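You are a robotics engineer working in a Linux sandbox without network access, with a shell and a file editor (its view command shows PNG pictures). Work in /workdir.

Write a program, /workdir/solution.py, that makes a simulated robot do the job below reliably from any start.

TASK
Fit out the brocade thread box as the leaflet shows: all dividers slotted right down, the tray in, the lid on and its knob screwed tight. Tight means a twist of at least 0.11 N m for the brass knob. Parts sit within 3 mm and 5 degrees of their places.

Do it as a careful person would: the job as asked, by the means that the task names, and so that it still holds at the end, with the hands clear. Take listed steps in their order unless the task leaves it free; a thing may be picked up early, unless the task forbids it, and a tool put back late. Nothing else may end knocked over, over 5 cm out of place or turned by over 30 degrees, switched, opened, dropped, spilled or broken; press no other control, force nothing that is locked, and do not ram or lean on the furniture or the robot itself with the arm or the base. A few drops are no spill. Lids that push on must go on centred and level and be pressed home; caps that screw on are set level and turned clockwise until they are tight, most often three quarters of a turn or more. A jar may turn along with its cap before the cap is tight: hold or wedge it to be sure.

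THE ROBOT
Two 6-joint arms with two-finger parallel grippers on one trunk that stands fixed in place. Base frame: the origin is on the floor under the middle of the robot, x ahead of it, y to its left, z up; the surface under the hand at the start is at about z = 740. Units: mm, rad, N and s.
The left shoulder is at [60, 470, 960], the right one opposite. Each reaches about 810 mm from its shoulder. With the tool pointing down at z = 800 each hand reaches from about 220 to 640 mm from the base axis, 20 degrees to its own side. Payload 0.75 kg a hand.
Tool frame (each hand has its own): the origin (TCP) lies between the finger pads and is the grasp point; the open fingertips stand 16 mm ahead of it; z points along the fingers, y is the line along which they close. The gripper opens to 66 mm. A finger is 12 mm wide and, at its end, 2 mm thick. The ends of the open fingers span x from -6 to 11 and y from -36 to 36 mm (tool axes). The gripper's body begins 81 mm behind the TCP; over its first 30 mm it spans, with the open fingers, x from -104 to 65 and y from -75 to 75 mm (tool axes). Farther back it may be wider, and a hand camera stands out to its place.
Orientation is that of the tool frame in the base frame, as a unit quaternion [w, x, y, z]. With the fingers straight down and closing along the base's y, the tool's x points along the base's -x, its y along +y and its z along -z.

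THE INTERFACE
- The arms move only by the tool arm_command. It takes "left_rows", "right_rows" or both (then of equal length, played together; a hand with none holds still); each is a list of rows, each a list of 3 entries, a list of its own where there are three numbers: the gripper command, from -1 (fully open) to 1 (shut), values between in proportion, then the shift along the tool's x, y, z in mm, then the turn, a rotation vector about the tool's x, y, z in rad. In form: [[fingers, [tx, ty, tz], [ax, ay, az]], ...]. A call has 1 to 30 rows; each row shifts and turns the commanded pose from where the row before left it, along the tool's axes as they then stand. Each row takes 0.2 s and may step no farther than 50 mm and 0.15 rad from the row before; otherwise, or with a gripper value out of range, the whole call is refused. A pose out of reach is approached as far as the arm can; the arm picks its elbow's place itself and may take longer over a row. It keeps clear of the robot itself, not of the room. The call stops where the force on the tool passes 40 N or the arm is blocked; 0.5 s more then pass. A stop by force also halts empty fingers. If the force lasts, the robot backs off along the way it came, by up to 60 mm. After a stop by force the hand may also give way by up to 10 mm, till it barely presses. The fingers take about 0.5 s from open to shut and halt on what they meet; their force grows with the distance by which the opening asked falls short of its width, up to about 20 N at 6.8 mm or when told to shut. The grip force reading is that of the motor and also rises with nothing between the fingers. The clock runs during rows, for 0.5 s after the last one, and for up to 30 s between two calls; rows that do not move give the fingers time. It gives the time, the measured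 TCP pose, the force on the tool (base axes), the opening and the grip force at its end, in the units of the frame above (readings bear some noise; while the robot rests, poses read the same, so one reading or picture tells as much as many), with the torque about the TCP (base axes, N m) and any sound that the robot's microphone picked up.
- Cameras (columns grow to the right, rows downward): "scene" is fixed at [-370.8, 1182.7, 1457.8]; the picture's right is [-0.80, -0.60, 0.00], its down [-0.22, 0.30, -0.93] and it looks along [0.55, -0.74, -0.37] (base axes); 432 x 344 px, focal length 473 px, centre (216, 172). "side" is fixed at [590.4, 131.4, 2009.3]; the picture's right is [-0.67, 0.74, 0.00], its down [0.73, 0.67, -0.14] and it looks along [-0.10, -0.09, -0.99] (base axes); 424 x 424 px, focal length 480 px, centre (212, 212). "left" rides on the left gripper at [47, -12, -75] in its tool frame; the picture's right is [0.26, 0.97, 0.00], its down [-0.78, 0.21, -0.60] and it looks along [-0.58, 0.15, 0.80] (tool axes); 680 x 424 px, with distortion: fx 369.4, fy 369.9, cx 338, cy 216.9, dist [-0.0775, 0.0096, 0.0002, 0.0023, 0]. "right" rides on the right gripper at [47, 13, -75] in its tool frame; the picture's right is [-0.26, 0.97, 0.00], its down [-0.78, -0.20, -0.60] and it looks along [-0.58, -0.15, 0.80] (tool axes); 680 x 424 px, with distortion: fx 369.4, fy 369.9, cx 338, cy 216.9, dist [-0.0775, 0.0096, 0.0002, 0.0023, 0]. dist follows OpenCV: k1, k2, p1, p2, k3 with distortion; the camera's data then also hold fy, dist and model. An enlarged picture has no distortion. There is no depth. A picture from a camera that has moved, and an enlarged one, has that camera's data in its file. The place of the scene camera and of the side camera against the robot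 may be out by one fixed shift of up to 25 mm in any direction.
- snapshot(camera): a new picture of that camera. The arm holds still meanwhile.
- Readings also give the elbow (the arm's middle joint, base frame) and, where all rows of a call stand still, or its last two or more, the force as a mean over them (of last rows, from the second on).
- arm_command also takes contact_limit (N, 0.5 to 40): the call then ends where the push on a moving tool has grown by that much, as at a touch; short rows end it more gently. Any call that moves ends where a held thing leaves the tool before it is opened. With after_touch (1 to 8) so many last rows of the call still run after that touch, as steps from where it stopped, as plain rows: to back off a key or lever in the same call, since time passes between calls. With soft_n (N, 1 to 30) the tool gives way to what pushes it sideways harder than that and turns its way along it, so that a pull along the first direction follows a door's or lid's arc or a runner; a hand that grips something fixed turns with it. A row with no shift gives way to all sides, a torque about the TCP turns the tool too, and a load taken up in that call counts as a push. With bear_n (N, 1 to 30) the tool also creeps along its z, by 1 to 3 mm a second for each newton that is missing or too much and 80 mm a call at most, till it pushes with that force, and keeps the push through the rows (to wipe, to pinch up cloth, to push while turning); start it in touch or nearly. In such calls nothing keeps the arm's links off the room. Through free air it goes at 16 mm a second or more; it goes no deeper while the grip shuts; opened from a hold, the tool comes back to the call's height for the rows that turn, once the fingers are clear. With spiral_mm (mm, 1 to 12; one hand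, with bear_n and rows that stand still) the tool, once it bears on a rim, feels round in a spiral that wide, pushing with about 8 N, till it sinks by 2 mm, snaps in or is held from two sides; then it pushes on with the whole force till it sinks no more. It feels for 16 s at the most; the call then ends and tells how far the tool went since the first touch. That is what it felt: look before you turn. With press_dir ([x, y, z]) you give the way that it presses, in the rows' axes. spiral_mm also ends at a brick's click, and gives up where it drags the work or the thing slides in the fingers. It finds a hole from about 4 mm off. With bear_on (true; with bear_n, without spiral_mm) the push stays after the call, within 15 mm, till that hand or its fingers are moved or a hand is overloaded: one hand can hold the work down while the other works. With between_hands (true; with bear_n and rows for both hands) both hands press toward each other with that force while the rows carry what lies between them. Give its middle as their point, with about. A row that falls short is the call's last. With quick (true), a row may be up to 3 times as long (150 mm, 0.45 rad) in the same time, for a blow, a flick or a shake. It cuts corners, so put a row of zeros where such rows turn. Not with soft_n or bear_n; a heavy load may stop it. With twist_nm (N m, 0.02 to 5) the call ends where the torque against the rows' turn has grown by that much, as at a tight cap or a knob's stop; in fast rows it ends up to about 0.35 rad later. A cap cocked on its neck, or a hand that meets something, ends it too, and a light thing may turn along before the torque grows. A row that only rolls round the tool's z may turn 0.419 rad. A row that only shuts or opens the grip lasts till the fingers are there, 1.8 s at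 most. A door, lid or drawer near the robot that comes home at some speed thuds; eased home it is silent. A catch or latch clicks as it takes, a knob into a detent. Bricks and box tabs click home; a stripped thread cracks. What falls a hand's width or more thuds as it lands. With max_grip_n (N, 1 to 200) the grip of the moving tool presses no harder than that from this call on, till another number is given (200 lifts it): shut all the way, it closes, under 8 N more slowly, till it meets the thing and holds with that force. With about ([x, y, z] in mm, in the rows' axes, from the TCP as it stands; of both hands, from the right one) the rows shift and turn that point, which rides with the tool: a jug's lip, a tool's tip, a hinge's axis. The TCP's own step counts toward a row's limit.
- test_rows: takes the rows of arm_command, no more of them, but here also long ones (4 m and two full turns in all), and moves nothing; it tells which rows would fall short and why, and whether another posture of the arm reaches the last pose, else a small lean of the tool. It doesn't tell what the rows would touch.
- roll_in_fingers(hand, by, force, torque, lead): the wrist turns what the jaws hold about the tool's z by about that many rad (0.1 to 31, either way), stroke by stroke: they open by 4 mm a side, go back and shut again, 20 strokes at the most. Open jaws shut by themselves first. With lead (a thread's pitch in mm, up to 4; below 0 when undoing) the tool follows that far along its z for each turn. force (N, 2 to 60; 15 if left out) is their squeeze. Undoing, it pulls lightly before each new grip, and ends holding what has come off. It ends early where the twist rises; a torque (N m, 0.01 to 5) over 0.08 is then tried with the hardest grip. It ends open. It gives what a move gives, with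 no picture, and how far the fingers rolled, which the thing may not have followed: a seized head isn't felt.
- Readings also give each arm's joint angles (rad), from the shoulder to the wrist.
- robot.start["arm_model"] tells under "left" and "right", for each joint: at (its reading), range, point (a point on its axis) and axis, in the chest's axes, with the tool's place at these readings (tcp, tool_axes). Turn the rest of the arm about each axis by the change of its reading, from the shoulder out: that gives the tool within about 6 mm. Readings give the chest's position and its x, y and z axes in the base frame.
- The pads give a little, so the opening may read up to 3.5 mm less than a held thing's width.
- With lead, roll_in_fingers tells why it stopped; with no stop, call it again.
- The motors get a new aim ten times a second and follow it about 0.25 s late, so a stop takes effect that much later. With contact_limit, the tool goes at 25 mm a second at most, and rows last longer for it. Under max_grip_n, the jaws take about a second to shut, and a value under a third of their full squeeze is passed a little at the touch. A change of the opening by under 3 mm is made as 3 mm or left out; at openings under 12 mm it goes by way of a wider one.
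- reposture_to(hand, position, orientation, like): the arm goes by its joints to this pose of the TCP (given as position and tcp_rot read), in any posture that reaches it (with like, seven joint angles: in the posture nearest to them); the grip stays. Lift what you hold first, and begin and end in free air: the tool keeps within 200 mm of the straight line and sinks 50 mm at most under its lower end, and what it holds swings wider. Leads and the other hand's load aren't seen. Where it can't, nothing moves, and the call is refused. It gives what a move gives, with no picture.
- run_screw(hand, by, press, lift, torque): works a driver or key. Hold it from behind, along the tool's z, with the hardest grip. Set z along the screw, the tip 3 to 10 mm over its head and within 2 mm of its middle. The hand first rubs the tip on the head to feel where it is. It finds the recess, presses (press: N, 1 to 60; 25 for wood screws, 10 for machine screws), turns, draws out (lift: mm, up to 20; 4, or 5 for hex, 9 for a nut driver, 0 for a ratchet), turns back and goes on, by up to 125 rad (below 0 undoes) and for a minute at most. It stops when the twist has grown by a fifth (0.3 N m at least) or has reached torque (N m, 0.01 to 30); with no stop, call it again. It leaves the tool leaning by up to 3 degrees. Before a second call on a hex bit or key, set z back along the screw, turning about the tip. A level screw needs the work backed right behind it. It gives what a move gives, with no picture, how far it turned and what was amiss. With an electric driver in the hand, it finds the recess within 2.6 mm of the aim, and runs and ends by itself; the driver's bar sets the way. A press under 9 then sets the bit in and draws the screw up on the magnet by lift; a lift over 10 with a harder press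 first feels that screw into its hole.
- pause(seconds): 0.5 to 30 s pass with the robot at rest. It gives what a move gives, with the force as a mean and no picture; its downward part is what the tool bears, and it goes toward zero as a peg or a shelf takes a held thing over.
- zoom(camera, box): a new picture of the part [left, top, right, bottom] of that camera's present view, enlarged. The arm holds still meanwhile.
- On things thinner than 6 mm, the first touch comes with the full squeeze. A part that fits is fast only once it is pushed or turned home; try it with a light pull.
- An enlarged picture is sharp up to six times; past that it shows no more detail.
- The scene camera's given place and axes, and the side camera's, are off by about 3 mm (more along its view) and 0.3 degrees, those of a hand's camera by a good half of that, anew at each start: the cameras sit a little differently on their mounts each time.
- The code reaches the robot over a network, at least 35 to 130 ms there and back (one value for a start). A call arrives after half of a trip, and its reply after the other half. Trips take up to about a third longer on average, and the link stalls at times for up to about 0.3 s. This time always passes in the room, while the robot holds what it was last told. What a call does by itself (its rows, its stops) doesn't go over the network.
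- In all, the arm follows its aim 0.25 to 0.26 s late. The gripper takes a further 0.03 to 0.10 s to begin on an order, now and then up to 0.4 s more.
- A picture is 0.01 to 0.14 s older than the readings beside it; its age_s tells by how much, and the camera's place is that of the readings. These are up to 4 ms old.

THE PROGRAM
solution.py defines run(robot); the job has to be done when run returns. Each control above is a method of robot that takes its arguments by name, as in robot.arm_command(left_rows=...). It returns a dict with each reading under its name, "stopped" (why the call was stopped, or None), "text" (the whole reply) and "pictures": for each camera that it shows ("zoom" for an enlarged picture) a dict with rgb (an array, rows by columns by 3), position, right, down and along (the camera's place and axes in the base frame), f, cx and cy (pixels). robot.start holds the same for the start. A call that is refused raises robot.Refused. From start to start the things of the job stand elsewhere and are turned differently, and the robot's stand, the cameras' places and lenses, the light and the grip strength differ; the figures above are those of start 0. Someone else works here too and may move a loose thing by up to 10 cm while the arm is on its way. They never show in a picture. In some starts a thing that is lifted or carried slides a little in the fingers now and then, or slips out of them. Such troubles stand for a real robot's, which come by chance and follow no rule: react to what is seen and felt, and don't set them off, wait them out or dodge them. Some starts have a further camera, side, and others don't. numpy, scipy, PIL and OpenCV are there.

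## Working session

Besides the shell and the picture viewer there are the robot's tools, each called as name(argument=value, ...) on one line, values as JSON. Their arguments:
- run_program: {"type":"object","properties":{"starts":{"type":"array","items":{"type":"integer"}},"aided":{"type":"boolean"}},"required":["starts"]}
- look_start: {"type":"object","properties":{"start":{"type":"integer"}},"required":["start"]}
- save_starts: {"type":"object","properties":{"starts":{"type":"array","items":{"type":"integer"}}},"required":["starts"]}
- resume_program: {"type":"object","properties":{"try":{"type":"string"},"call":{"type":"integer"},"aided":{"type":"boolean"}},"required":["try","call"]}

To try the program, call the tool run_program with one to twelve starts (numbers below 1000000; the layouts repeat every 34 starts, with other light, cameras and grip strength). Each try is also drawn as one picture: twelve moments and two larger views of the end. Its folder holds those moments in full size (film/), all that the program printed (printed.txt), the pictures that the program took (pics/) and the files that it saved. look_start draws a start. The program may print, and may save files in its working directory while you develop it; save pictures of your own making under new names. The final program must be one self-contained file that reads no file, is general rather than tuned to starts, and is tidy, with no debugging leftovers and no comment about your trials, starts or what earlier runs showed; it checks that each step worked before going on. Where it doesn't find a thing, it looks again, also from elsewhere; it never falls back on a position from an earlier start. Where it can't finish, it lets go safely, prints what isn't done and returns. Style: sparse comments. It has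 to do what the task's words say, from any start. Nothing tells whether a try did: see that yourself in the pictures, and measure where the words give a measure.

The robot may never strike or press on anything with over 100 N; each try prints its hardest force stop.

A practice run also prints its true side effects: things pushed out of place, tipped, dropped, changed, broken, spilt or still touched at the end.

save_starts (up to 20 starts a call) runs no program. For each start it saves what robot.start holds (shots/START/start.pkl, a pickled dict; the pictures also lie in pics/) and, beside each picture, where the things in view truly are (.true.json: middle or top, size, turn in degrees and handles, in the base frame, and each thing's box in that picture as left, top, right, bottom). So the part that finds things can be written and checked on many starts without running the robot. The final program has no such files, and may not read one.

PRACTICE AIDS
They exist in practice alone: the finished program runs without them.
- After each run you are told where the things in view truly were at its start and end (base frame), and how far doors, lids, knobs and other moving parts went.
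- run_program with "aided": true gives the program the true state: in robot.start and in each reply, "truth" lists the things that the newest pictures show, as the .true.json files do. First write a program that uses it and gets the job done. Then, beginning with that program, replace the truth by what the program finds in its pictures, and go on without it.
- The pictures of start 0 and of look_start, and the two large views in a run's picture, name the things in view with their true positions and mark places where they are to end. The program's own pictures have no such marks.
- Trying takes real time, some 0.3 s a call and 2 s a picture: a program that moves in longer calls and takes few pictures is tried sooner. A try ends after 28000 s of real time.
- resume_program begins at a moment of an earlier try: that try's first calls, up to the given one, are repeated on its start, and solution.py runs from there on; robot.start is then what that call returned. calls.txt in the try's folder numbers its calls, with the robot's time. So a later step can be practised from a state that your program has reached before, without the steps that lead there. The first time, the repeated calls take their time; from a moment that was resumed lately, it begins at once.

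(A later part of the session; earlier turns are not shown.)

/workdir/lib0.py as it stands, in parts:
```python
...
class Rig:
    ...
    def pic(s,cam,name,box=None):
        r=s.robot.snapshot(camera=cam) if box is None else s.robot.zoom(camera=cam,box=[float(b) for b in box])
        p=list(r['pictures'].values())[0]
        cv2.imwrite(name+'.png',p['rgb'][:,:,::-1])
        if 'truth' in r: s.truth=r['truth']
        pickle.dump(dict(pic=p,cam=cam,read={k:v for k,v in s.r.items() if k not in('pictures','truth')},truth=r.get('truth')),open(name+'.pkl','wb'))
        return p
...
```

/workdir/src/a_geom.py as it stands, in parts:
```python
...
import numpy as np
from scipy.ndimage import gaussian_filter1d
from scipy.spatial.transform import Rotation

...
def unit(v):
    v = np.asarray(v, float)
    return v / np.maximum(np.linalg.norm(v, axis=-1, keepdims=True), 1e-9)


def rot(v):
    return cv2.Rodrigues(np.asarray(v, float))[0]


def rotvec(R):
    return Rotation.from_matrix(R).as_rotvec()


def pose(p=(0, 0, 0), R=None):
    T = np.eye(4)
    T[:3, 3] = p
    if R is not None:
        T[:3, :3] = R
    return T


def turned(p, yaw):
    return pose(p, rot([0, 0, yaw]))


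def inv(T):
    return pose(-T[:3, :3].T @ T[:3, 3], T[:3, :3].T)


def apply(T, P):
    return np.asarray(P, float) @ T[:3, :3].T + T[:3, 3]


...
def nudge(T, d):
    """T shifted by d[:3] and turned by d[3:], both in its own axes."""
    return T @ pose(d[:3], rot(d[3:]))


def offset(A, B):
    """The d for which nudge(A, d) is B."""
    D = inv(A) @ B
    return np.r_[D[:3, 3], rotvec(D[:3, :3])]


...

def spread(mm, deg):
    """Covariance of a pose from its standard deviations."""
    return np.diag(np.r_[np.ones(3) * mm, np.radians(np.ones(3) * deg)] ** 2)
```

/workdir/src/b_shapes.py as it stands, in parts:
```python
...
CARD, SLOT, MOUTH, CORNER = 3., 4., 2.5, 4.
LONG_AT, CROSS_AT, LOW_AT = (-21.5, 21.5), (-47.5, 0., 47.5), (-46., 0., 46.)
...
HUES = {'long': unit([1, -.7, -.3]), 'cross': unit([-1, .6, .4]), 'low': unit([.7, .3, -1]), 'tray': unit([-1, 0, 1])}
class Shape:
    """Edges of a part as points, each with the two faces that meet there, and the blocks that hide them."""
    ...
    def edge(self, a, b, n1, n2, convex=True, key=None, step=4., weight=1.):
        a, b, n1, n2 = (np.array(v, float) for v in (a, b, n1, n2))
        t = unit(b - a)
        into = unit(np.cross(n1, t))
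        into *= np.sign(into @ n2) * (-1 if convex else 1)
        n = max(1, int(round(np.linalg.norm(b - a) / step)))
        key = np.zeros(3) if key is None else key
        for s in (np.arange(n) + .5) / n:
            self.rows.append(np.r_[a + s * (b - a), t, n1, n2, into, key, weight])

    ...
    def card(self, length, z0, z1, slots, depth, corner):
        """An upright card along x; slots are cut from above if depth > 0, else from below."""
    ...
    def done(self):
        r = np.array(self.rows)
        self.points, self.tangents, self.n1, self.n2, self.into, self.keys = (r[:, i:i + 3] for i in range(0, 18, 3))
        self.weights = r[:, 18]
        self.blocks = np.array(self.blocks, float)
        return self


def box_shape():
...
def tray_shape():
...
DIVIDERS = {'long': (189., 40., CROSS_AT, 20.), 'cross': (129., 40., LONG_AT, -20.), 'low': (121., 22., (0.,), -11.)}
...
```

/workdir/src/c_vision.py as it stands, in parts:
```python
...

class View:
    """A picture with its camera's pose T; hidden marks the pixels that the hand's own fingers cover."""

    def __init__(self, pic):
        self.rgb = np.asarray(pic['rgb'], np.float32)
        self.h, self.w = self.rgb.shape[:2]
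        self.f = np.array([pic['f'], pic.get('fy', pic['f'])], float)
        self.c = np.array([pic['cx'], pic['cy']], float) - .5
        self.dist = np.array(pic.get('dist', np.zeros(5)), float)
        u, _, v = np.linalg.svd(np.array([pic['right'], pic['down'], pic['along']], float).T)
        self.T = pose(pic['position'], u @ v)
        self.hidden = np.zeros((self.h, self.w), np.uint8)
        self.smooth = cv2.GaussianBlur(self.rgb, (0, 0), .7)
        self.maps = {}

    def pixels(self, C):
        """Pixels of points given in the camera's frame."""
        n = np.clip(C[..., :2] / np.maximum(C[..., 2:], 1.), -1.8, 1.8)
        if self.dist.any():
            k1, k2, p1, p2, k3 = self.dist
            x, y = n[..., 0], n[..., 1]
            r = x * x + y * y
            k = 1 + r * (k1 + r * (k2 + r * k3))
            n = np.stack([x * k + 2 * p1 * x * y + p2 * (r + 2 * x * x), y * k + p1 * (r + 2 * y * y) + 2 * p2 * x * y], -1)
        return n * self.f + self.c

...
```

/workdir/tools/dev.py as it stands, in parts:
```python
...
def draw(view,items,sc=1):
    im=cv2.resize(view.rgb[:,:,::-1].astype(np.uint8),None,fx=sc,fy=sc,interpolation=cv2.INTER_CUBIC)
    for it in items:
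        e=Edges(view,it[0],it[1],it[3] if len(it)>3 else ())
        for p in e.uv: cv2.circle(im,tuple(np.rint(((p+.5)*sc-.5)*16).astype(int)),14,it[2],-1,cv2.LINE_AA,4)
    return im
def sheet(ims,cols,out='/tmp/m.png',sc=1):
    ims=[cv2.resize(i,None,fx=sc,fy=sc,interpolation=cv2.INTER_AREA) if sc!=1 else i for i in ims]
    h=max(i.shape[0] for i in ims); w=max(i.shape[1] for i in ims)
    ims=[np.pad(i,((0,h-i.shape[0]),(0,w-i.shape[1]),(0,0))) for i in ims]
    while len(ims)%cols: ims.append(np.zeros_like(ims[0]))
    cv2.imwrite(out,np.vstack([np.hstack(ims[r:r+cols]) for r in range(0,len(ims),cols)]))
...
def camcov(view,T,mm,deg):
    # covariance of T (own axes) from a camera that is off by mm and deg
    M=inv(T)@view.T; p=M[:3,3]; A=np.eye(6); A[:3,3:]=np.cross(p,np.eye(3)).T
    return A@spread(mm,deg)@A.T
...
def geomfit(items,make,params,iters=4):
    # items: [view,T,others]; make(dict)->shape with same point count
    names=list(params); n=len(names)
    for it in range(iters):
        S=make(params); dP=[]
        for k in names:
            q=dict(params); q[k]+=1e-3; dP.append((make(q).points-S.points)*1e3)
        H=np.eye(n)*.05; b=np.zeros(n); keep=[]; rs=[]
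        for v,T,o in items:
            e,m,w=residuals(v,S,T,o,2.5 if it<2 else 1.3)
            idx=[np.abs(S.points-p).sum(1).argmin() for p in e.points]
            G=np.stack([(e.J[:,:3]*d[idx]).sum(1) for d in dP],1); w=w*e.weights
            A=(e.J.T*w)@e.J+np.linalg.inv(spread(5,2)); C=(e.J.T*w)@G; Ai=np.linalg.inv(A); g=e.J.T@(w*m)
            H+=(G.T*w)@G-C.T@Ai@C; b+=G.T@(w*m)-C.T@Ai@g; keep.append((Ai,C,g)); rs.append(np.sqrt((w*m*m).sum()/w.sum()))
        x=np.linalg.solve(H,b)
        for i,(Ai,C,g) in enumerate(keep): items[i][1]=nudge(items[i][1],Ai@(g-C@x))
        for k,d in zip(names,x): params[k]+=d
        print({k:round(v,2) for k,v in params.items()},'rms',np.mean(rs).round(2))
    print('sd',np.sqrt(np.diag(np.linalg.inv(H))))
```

View /tmp/f.png

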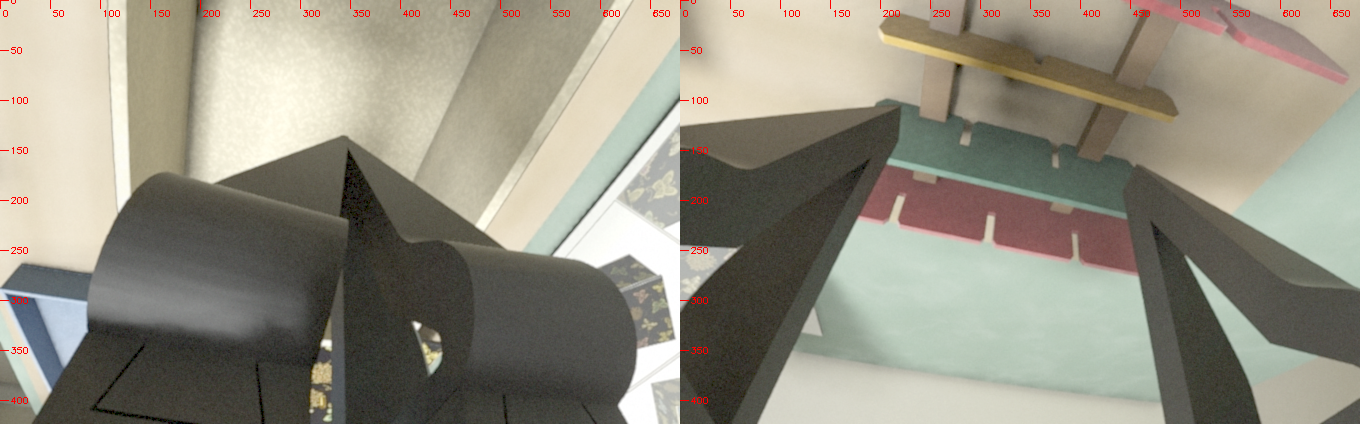

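```bash
cd /workdir && python3 - <<'EOF'
import re
s=open('src/a_geom.py').read()
s=s.replace("from scipy.ndimage import gaussian_filter1d\n","from scipy.optimize import least_squares\n")
s=s.replace('''def pose(p=(0, 0, 0), R=None):''','''def square(axes):
    """The rotation whose columns are nearest to these three axes."""
    u, _, v = np.linalg.svd(np.array(axes, float).T)
    return u @ v


def pose(p=(0, 0, 0), R=None):''')
s=s.replace('''def spread(mm, deg):''','''def between(A, B, s):
    R = A[:3, :3]
    return pose(A[:3, 3] + s * (B[:3, 3] - A[:3, 3]), R @ rot(s * rotvec(R.T @ B[:3, :3])))


def pointing(yaw, lean=0., tip=0.):
    """Tool axes for fingers that point down and lean toward yaw; tip leans them along their closing line."""
    return rot([0, 0, yaw]) @ np.diag([-1., 1., -1.]) @ rot([0, -lean, 0]) @ rot([tip, 0, 0])


def spread(mm, deg):''')
s+='''

def carried(cov, M):
    """The covariance of T @ M, given that of T."""
    A = np.zeros((6, 6))
    A[:3, :3] = A[3:, 3:] = M[:3, :3].T
    A[:3, 3:] = M[:3, :3].T @ np.cross(np.eye(3), M[:3, 3]).T
    return A @ cov @ A.T
'''
open('src/a_geom.py','w').write(s)
s=open('src/c_vision.py').read()
s=s.replace('''        u, _, v = np.linalg.svd(np.array([pic['right'], pic['down'], pic['along']], float).T)
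        self.T = pose(pic['position'], u @ v)
''','''        self.T = pose(pic['position'], square([pic['right'], pic['down'], pic['along']]))
''')
s=s.replace('''class View:''','''# What the left hand's fingers cover of its own camera's view, at unit distance; the right hand is its mirror image.
OPEN_FINGERS = ([(-1.1, -.28), (-.29, -.35), (-.28, -.2), (-.74, .7), (-1.1, .7)],
                [(.3, -.19), (1.1, .2), (1.1, .7), (.4, .7), (.25, -.08)])
SHUT_FINGERS = ([(.02, -.26), (-.62, -.14), (-.78, .3), (-1., .7), (1.1, .7), (.86, .1), (.48, .03)],)


class View:''',1)
s=s.replace('''    def pixels(self, C):''','''    def hide_fingers(self, hand, opening):
        for outline in (OPEN_FINGERS if opening > 8 else ()) + (SHUT_FINGERS if opening < 60 else ()):
            corners = np.array(outline) * [100 if hand == 'left' else -100, 100]
            cv2.fillPoly(self.hidden, [np.int32(self.pixels(np.c_[corners, np.full(len(corners), 100.)]))], 1)

    def pixels(self, C):''',1)
open('src/c_vision.py','w').write(s)
EOF
cat > src/d_arm.py <<'EOF'


# ---------------------------------------------------------------- the arms

JOINTS = [0, 1, 3, 4, 5, 6]
FRICTION = np.array([3, 15, -10, 5, 6, 3]) * 1e-3
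REACH, HAND, OPEN = 597., 200., 66.
# Likely size of the unknowns: six joint offsets, four joints' bend under weight, the camera's shift and turn.
ERRORS = np.r_[np.radians([.7, .7, .9, 2., 1.3, 3.5, .4, .4, .4, .4]), 2., 2., 2., np.radians([.2, .2, .2])]


class Trouble(Exception):
    """A step didn't work."""


class Arm:
    """Poses are true ones: the readings corrected by the errors that calibration finds."""

    def __init__(self, robot, name):
        start, model = robot.start, robot.start['arm_model'][name]
        chest = pose(start['chest position'], square(start['chest axes']))
        self.robot, self.name = robot, name
        self.side = 1 if name == 'left' else -1
        self.zero, self.limits = (np.array(model[k], float)[JOINTS] for k in ('at', 'range'))
        self.points = apply(chest, np.array(model['point'])[JOINTS])
        self.axes = unit(np.array(model['axis'])[JOINTS] @ chest[:3, :3].T)
        self.shoulder = self.points[1]
        self.home = chest @ pose(model['tcp'], square(model['tool_axes']))
        self.mount = inv(self.home) @ View(start['pictures'][name]).T
        self.errors = np.zeros(len(ERRORS))
        self.q, self.goal, self.aim = self.zero, self.zero, self.home
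        self.droop = np.zeros(6)
        self.width = OPEN
        self.read(start)

    def chain(self, q):
        """The tool's pose as it would be read at these joint angles, and its Jacobian."""
        R, p, J = np.eye(3), np.zeros(3), np.zeros((6, 6))
        for i, (point, axis) in enumerate(zip(self.points, self.axes)):
            J[i, :3], J[i, 3:] = R @ point + p, R @ axis
            R = R @ rot(axis * (q[i] - self.zero[i]))
            p = J[i, :3] - R @ point
        T = pose(p, R) @ self.home
        J[:, :3] = np.cross(J[:, 3:], T[:3, 3] - J[:, :3])
        return T, J.T

    def solve(self, T, q):
        for _ in range(40):
            F, J = self.chain(q)
            miss = np.r_[T[:3, 3] - F[:3, 3], HAND * rotvec(T[:3, :3] @ F[:3, :3].T)]
            if np.abs(miss).max() < .01:
                return q
            J[3:] *= HAND
            step = np.linalg.solve(J.T @ J + 4 * np.eye(6), J.T @ miss)
            q = q + step * min(1, .4 / np.abs(step).max())
        return None

    def bend(self, q, errors=None):
        errors = self.errors if errors is None else errors
        return errors[:6] + np.r_[0, errors[6:10] * self.chain(q)[1][2, 1:5] / [500, 300, 200, 200], 0]

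    def tool(self, q=None, errors=None):
        q = self.q if q is None else q
        return self.chain(q + self.bend(q, errors))[0]

    def camera(self, q, errors=None):
        return nudge(self.tool(q, errors) @ self.mount, (self.errors if errors is None else errors)[10:])

    def stretch(self, T):
        return np.linalg.norm(T[..., :3, 3] - HAND * T[..., :3, 2] - self.shoulder, axis=-1)

    def joints(self, T, near=None):
        """The joint readings at which the tool is at T, or None."""
        if self.stretch(T) > REACH + 6:
            return None
        if near is None:
            out = T[:3, 3] - HAND * T[:3, 2] - self.shoulder
            waist = -np.arctan2(out[1], out[0])
            near = np.array([waist, .4, 1.2, 0, 1.3, wrap(waist + np.arctan2(-T[0, 1], T[1, 1]))])
        q = self.solve(T, near)
        if q is None:
            return None
        q = q - self.bend(q - self.bend(q))
        q[5] = wrap(q[5])
        fine = (q > self.limits[:, 0] + .06).all() and (q < self.limits[:, 1] - .06).all()
        return q if fine and q[2] > .2 and q[4] > .3 and abs(q[3]) < 1.9 else None

    def drawn_in(self, T, margin=8.):
        """T, moved level toward the shoulder as far as is needed to reach it."""
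        out = T[:3, 3] - HAND * T[:3, 2] - self.shoulder
        over = np.hypot(*out[:2]) - np.sqrt(max((REACH - margin) ** 2 - out[2] ** 2, 1.))
        return pose(-max(over, 0) * unit(out * [1, 1, 0])) @ T

    def read(self, reply):
        w, x, y, z = reply[self.name + '_tcp_rot']
        T = pose(reply[self.name + '_position'], Rotation.from_quat([x, y, z, w]).as_matrix())
        coarse = np.array(reply[self.name + '_joint angles'], float)[JOINTS]
        q = self.solve(T, coarse)
        self.q = coarse if q is None else q
        self.opening, self.force = reply[self.name + '_opening'], np.array(reply[self.name + '_force'])

    def rebase(self):
        """Takes the present pose as the commanded one, after a call that the robot has cut short or steered itself."""
        self.goal, self.aim = self.q, self.chain(self.q - self.droop)[0]

    def rows(self, rows, **options):
        grip = 1 - 2 * self.width / OPEN
        rows = [[grip, np.asarray(d[:3], float).tolist(), np.asarray(d[3:], float).tolist()] for d in rows]
        reply = self.robot.arm_command(**{self.name + '_rows': rows}, **options)
        self.read(reply)
        return reply

    def follow(self, path, **options):
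        """Runs through these joint readings, one a row. Returns why it was stopped, if it was."""
        poses = [self.aim]
        for q in path:
            A, B = poses[-1], self.chain(q - self.droop)[0]
            d = offset(A, B)
            n = int(max(np.linalg.norm(d[:3]) / 49, np.linalg.norm(d[3:]) / .148)) + 1
            poses += [between(A, B, (i + 1) / n) for i in range(n)]
        rows = [offset(A, B) for A, B in zip(poses, poses[1:])]
        self.goal, self.aim = path[-1], poses[-1]
        for i in range(0, len(rows), 30):
            stopped = self.rows(rows[i:i + 30], **options)['stopped']
            if stopped:
                self.rebase()
                return stopped
        return None

    def travel(self, *poses):
        """Goes through free air, by the joints, by way of these poses."""
        path = [self.goal]
        for T in poses:
            a, b = path[-1], self.joints(T)
            if b is None:
                raise Trouble(f'the {self.name} arm has no posture for a pose')
            marks = [self.chain(a + s * (b - a))[0] for s in np.linspace(0, 1, 9)]
            steps = np.array([offset(A, B) for A, B in zip(marks, marks[1:])])
            n = int(8 * max(np.linalg.norm(steps[:, :3], axis=1).max() / 32, np.linalg.norm(steps[:, 3:], axis=1).max() / .11)) + 2
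            s = np.arange(1, n + 1) / n
            path += [a + t * (b - a) for t in s - np.sin(2 * np.pi * s) / 20]
        stopped = self.follow(path[1:] + path[-1:])
        if stopped:
            raise Trouble(f'the {self.name} arm was stopped: {stopped}')

    def line(self, T, pace):
        A = self.tool(self.goal)
        d = offset(A, T)
        n = int(max(np.linalg.norm(d[:3]), 200 * np.linalg.norm(d[3:])) / pace) + 1
        path = [self.goal]
        for i in range(n):
            path.append(self.joints(between(A, T, (i + 1) / n), path[-1]))
            if path[-1] is None:
                raise Trouble(f'a pose is beyond the reach of the {self.name} arm')
        return path[1:]

    def glide(self, T, pace=10., shake=1., rest=8, **options):
        """Goes straight to T. A tremble about as large as the joints' friction keeps them from lagging."""
        path = self.line(T, pace)
        sizes = np.r_[np.full(len(path), shake), np.linspace(1.2, .7, rest) * shake]
        path += path[-1:] * rest
        path = [q + FRICTION * size * (-1) ** (i // 2) for i, (q, size) in enumerate(zip(path, sizes))] + path[-1:]
        return self.follow(path, **options)

    def settle(self, T, pace=10., within=.9, tries=4):
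        """Glides to T in free air and learns how far the joints droop there."""
        for i in range(tries):
            stopped = self.glide(T, pace, 1.2)
            if stopped:
                raise Trouble(f'the {self.name} arm was stopped: {stopped}')
            miss = pose(-T[:3, 3]) @ self.tool() @ pose(R=T[:3, :3].T)
            good = max(np.hypot(*miss[:2, 3]), abs(miss[2, 3]) / 2, 120 * np.linalg.norm(rotvec(miss[:3, :3]))) < within
            self.droop = self.droop + (self.q - self.goal) * (.25 if good else .85 if i == 0 else .55)
            if good:
                break

    def grip(self, width, **options):
        self.width = width
        self.rows([np.zeros(6)], **options)

    def pause(self, seconds):
        self.read(self.robot.pause(seconds=seconds))

    def look(self, points=None):
        """A picture from this hand, enlarged about the points if there are any."""
        view = self.view(self.robot.snapshot(camera=self.name)) if points is None else None
        if view is None:
            f, c = self.lens.f, self.lens.c
            uv = self.lens.pixels(apply(inv(self.camera(self.q)), points))
            size = np.array([self.lens.w, self.lens.h])
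            half = size / 2 * np.clip(((uv.max(0) - uv.min(0) + 30) / size).max(), .2, 1)
            middle = np.clip((uv.max(0) + uv.min(0)) / 2, half, size - half)
            view = self.view(self.robot.zoom(camera=self.name, box=np.r_[middle - half, middle + half].tolist()))
        return view

    def view(self, reply):
        view = View(next(iter(reply['pictures'].values())))
        q = self.solve(view.T @ inv(self.mount), self.q)
        view.q = self.q = self.q if q is None else q
        view.T = self.camera(view.q)
        view.hide_fingers(self.name, self.opening)
        return view

    def viewpoint(self, target, azimuth, elevation, distance, roll=0.):
        """The tool pose from which the camera sees the target just beyond the fingers; azimuth is that of the sight line."""
        R = pointing(azimuth, np.radians(70) - elevation)
        ray = rot([0, 0, azimuth]) @ [np.cos(elevation), 0, -np.sin(elevation)]
        R = rot(ray * roll) @ R
        return pose(target - distance * ray - R @ self.mount[:3, 3], R)

    def bearing(self, p):
        return np.arctan2(p[1] - self.shoulder[1], p[0] - self.shoulder[0])
EOF
python3 - <<'EOF'
s=open('/workdir/src/d_arm.py').read()
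s=s.replace("""        self.mount = inv(self.home) @ View(start['pictures'][name]).T
""","""        self.lens = View(start['pictures'][name])
        self.mount = inv(self.home) @ self.lens.T
""")
a=s.index("        view = self.view(self.robot.snapshot"); b=s.index("    def view(self, reply)")
s=s[:a]+'''        if points is None:
            return self.view(self.robot.snapshot(camera=self.name))
        uv = self.lens.pixels(apply(inv(self.camera(self.q)), points))
        size = np.array([self.lens.w, self.lens.h])
        half = size / 2 * np.clip(((uv.max(0) - uv.min(0) + 30) / size).max(), .2, 1)
        middle = np.clip((uv.max(0) + uv.min(0)) / 2, half, size - half)
        return self.view(self.robot.zoom(camera=self.name, box=np.r_[middle - half, middle + half].tolist()))

'''+s[b:]
open('/workdir/src/d_arm.py','w').write(s)
s=open('/workdir/src/a_geom.py').read()
s=s.replace('''def rot(v):''','''def wrap(angle, period=2 * np.pi):
    return (angle + period / 2) % period - period / 2


def rot(v):''',1)
open('/workdir/src/a_geom.py','w').write(s)
s=open('/workdir/src/b_shapes.py').read()
s=s.replace('''        self.blocks = np.array(self.blocks, float)
''','''        self.blocks = np.array(self.blocks, float)
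        lo, hi = self.points.min(0), self.points.max(0)
        self.corners = np.array([(x, y, z) for x in (lo[0], hi[0]) for y in (lo[1], hi[1]) for z in (lo[2], hi[2])])
''')
open('/workdir/src/b_shapes.py','w').write(s)
EOF
python3 - <<'EOF'
import pickle,glob
for k in range(0,34,4):
    s=pickle.load(open(f'/workdir/shots/{k}/start.pkl','rb'))
    print(k,list(s['pictures']),s['left_position'],s['right_position'],s['chest position'],[round(s['pictures'][h]['f']) for h in('left','right')],s['pictures']['left']['rgb'].shape)
EOF
```

```text
0 ['scene', 'right', 'left', 'side'] [306.5, 736.5, 1051.8] [330.2, -123.5, 1052.5] [0.0, -0.3, 960.0] [369, 369] (424, 680, 3)
4 ['scene', 'right', 'left', 'side'] [371.9, 256.9, 1003.7] [348.8, -46.9, 977.6] [0.2, -0.0, 959.9] [369, 369] (424, 680, 3)
8 ['scene', 'right', 'left', 'side'] [303.4, 739.5, 1059.6] [280.6, -68.1, 1070.2] [0.1, 0.1, 959.9] [369, 369] (424, 680, 3)
12 ['scene', 'right', 'left', 'side'] [337.5, 246.0, 1071.0] [347.4, -54.6, 977.6] [0.1, -0.0, 960.0] [369, 369] (424, 680, 3)
16 ['scene', 'right', 'left', 'side'] [343.6, 237.2, 1066.7] [334.3, -110.8, 1037.3] [-0.1, 0.0, 960.1] [369, 369] (424, 680, 3)
20 ['scene', 'right', 'left', 'side'] [358.1, 317.4, 1016.2] [351.7, -11.1, 977.3] [-0.1, 0.0, 960.0] [369, 369] (424, 680, 3)
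24 ['scene', 'right', 'left', 'side'] [328.6, 259.2, 1101.8] [342.5, -82.7, 1024.2] [-0.0, 0.1, 960.0] [369, 369] (424, 680, 3)
28 ['scene', 'right', 'left', 'side'] [358.0, 362.7, 1039.8] [286.8, 26.3, 977.1] [0.0, 0.0, 960.0] [369, 369] (424, 680, 3)
32 ['scene', 'right', 'left', 'side'] [371.5, 328.7, 1071.1] [350.9, -29.4, 977.4] [0.0, -0.1, 960.1] [369, 369] (424, 680, 3)
```

```bash
cd /workdir && cat > /tmp/t.py <<'EOF'
exec(open('/workdir/tools/dev.py').read())
KIND={'low divider':'low','cross divider':'cross','long divider':'long','lift-out tray':'tray','brocade thread box':'box'}
def load(f):
    d=pickle.load(open(f,'rb')); v=View(d['pic']); v.hide_fingers(d['cam'],66); return v,d['truth']
def Tof(t): return turned([*t['centre'][:2],t['foot_top_z'][0]],np.radians(t['yaw']))
ims=[]; items={'low':[],'cross':[],'long':[]}
for n in ['low','lowz','cross','crossz','long','longz','long2','long2z']:
    v,tr=load(f'runs/006_start28/{n}.pkl')
    if not n.endswith('z'):
        things=[(KIND[t['name']],Tof(t)) for t in tr if 'divider' in t['name']]
        # whole-rack shape
        S=Shape(); rows=[]; blocks=[]; T0=things[0][1]
        for k,T in things:
            s=SHAPES[k]; o=(inv(T0)@T)[:3,3]
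            r=np.array(s.rows); r[:,:3]+=o; S.rows+=list(r); S.blocks+=list(s.blocks+o)
        S.done(); F=fit([v],S,T0,camcov(v,T0,6,3),tries=6); print(n,F.score,F.count); E=F.T@inv(T0)
    o=[(SHAPES[k].blocks,E@T) for k,T in things]; dr=[]
    for i,(k,T) in enumerate(things):
        oth=o[:i]+o[i+1:]
        f=fit([v],SHAPES[k],E@T,spread(1,.4),oth); 
        if f.count>30: items[k].append([v,f.T,oth])
        dr.append((SHAPES[k],f.T,(0,255,255) if f.score>.5 else (0,0,255),oth)); print('  ',k,round(f.score,2),f.count,end='')
    print(); ims.append(draw(v,dr))
sheet(ims[:2]+ims[5:6]+ims[7:],2)
pickle.dump(items,open('/tmp/items.pkl','wb'))
EOF
python3 /tmp/t.py
```

```text
low 0.8318368070223255 783
   low 0.79 83   cross 0.72 134   low 0.69 60   cross 0.76 119   long 0.81 149   low 0.0 0   cross 0.83 88   long 0.89 140
   low 0.78 78   cross 0.72 137   low 0.55 32   cross 0.75 42   long 0.91 16   low 0.0 0   cross 0.0 0   long 0.0 0
cross 0.7986440295313643 931
   low 0.73 96   cross 0.74 102   low 0.82 92   cross 0.79 138   long 0.67 131   low 0.68 62   cross 0.76 140   long 0.82 157
   low 0.73 55   cross 0.73 97   low 0.82 92   cross 0.69 50   long 0.0 0   low 0.0 0   cross 0.0 0   long 0.0 0
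long 0.7842112150404484 615
   low 0.0 0   cross 0.0 0   low 0.84 78   cross 0.65 107   long 0.78 95   low 0.83 92   cross 0.81 140   long 0.7 136
   low 0.0 0   cross 0.0 0   low 0.0 0   cross 0.65 99   long 0.76 99   low 0.84 92   cross 0.83 139   long 0.86 34
long2 0.7592003617843895 360
   low 0.0 0   cross 0.0 0   low 0.0 0   cross 0.0 0   long 0.57 60   low 0.79 101   cross 0.76 79   long 0.86 121
   low 0.0 0   cross 0.0 0   low 0.0 0   cross 0.0 0   long 0.0 0   low 0.0 0   cross 0.93 44   long 0.87 116
```

View /tmp/m.png

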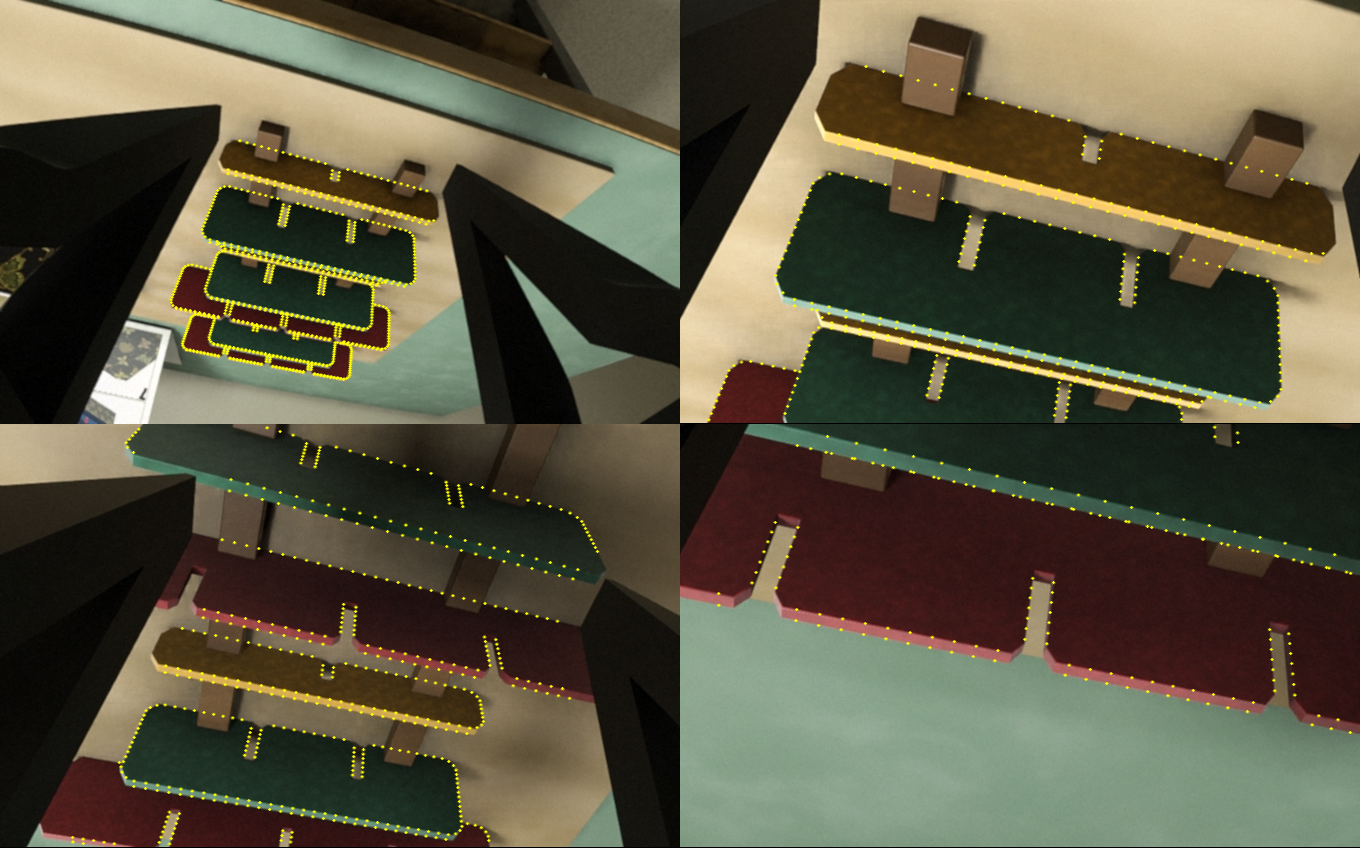

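```bash
cd /workdir && cat > /tmp/t2.py <<'EOF'
exec(open('/workdir/tools/dev.py').read())
items=pickle.load(open('/tmp/items.pkl','rb'))
def mk(kind):
    def make(p):
        global SLOT,CARD
        SLOT=p['slot']; CARD=p['card']
        s=Shape(HUES[kind]); L,H,sl,d=DIVIDERS[kind]
        sl=tuple(np.sign(x)*p['at'] for x in sl)
        s.card(p['L'],0.,H,sl,d,p['corner']); return s.done()
    return make
for kind,at in (('long',47.2),('cross',21.5),('low',0)):
    try: geomfit(items[kind],mk(kind),dict(slot=4.,card=3.,at=at,L=DIVIDERS[kind][0],corner=4.),3)
    except Exception as e: print(kind,e)
SLOT=4.;CARD=3.
def load(f):
    d=pickle.load(open(f,'rb')); v=View(d['pic']); v.hide_fingers(d['cam'],66); return v,d['truth']
def Tof(t): return turned([*t['centre'][:2],t['foot_top_z'][0]],np.radians(t['yaw']))
ims=[];its=[]
for f in ['runs/006_start28/tray.pkl','runs/006_start28/trayz.pkl']+sorted(glob.glob('runs/007_start*/right*.pkl')):
    v,tr=load(f); tr=[t for t in tr if 'tray' in t['name']]
    if not tr: continue
    T=Tof(tr[0])
    F=fit([v],SHAPES['tray'],T,camcov(v,T,5,2.5),tries=3) if 'trayz' not in f else fit([v],SHAPES['tray'],its[0][1],spread(.5,.2))
    if F.count>(150 if len(its)>1 else 10): print(f[-20:],round(F.score,2),F.count); its.append([v,F.T,()]); ims.append(draw(v,[(SHAPES['tray'],F.T,(0,255,255))]))
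pickle.dump(its,open('/tmp/tray.pkl','wb'))
sheet(ims[:4],2)
EOF
python3 /tmp/t2.py
```

```text
{'slot': np.float64(3.82), 'card': np.float64(2.76), 'at': np.float64(47.76), 'L': np.float64(192.53), 'corner': np.float64(4.26)} rms 0.63
{'slot': np.float64(3.85), 'card': np.float64(2.79), 'at': np.float64(48.3), 'L': np.float64(194.73), 'corner': np.float64(4.24)} rms 0.52
{'slot': np.float64(3.89), 'card': np.float64(2.86), 'at': np.float64(48.68), 'L': np.float64(196.24), 'corner': np.float64(4.25)} rms 0.45
sd [0.06 0.06 0.23 0.88 0.31]
cross operands could not be broadcast together with shapes (238,3) (236,3) 
{'slot': np.float64(3.62), 'card': np.float64(3.12), 'at': np.float64(0.0), 'L': np.float64(121.22), 'corner': np.float64(3.98)} rms 0.52
{'slot': np.float64(3.61), 'card': np.float64(3.14), 'at': np.float64(0.0), 'L': np.float64(121.3), 'corner': np.float64(3.99)} rms 0.4
{'slot': np.float64(3.6), 'card': np.float64(3.14), 'at': np.float64(0.0), 'L': np.float64(121.35), 'corner': np.float64(4.0)} rms 0.3
sd [0.14 0.05 4.47 0.8  0.18]
006_start28/tray.pkl 0.6 232
06_start28/trayz.pkl 0.4 44
7_start1/right04.pkl 0.53 152
7_start1/right10.pkl 0.58 160
7_start1/right13.pkl 0.56 167
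7_start1/right20.pkl 0.53 160
7_start9/right01.pkl 0.59 216
```

View /tmp/m.png

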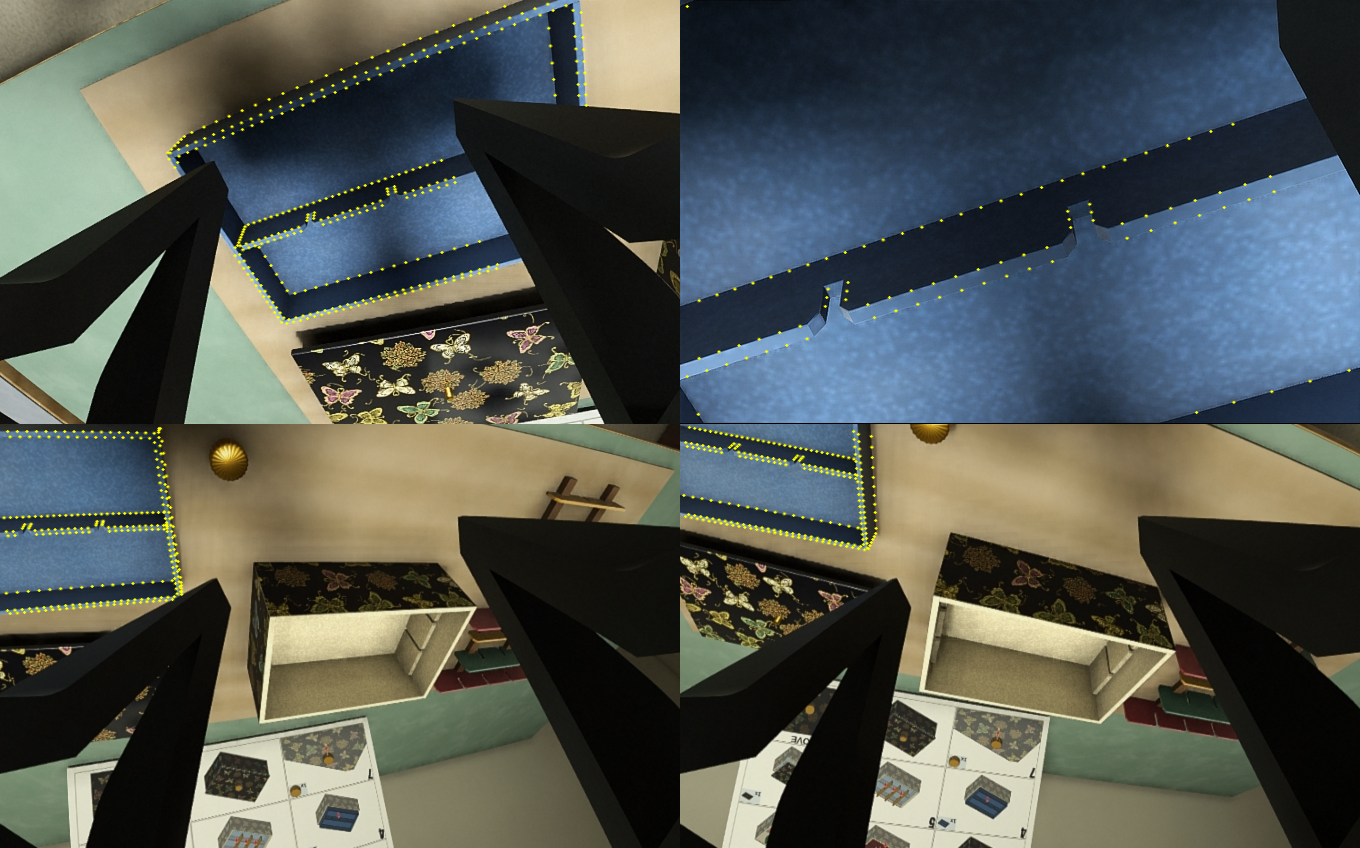

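```bash
cd /workdir && sed -i 's/n = max(1, int(round(np.linalg.norm(b - a) \/ step)))/n = max(1, int(np.linalg.norm(b - a) \/ step + .47))/' src/b_shapes.py && sed -i 's/{k:round(v,2) for k,v/{k:round(float(v),2) for k,v/' tools/dev.py && cat > /tmp/t2.py <<'EOF'
exec(open('/workdir/tools/dev.py').read())
items=pickle.load(open('/tmp/items.pkl','rb'))
def mk(kind):
    def make(p):
        global SLOT,CARD
        SLOT=p['slot']; CARD=p['card']
        s=Shape(HUES[kind]); L,H,sl,d=DIVIDERS[kind]
        sl=tuple(np.sign(x)*p['at'] for x in sl)
        s.card(L,0.,H,sl,d,4.); return s.done()
    return make
for kind,at in (('long',47.),('cross',21.6)):
    try: geomfit(items[kind],mk(kind),dict(slot=3.8,card=3.,at=at),3)
    except Exception as e: print(kind,e)
SLOT=3.8;CARD=3.
its=pickle.load(open('/tmp/tray.pkl','rb'))
def make(p):
    global TRAY_WALL,TRAY_FLOOR,SPINE_TOP,LOW_AT
    TRAY_WALL,TRAY_FLOOR,SPINE_TOP=p['wall'],p['floor'],p['top']; LOW_AT=(-p['at'],0,p['at']); return tray_shape()
geomfit(its,make,dict(wall=3.,floor=3.,top=24.,at=46.),6)
v=its[0][0]; im=(255*(v.rgb[:,:,::-1]/255)**.6).astype(np.uint8)
sheet([cv2.resize(im[100:260,150:340],None,fx=4,fy=4,interpolation=cv2.INTER_CUBIC),cv2.resize(im[0:160,450:640],None,fx=4,fy=4,interpolation=cv2.INTER_CUBIC)],2)
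EOF
python3 /tmp/t2.py
```

```text
{'slot': 3.68, 'card': 2.67, 'at': 46.99} rms 0.66
{'slot': 3.72, 'card': 2.64, 'at': 46.98} rms 0.54
{'slot': 3.75, 'card': 2.65, 'at': 46.94} rms 0.47
sd [0.06 0.06 0.13]
{'slot': 3.85, 'card': 3.16, 'at': 21.46} rms 0.51
{'slot': 3.81, 'card': 3.18, 'at': 21.43} rms 0.47
{'slot': 3.84, 'card': 3.19, 'at': 21.45} rms 0.37
sd [0.06 0.04 0.04]
{'wall': 2.84, 'floor': 3.47, 'top': 24.35, 'at': 46.19} rms 0.86
{'wall': 2.77, 'floor': 3.51, 'top': 24.37, 'at': 46.67} rms 0.85
{'wall': 2.74, 'floor': 3.44, 'top': 24.77, 'at': 46.85} rms 0.53
{'wall': 2.68, 'floor': 3.45, 'top': 24.94, 'at': 46.93} rms 0.47
{'wall': 2.71, 'floor': 3.4, 'top': 24.98, 'at': 46.96} rms 0.45
{'wall': 2.66, 'floor': 3.44, 'top': 25.04, 'at': 47.05} rms 0.44
sd [0.07 0.16 0.15 0.18]
```

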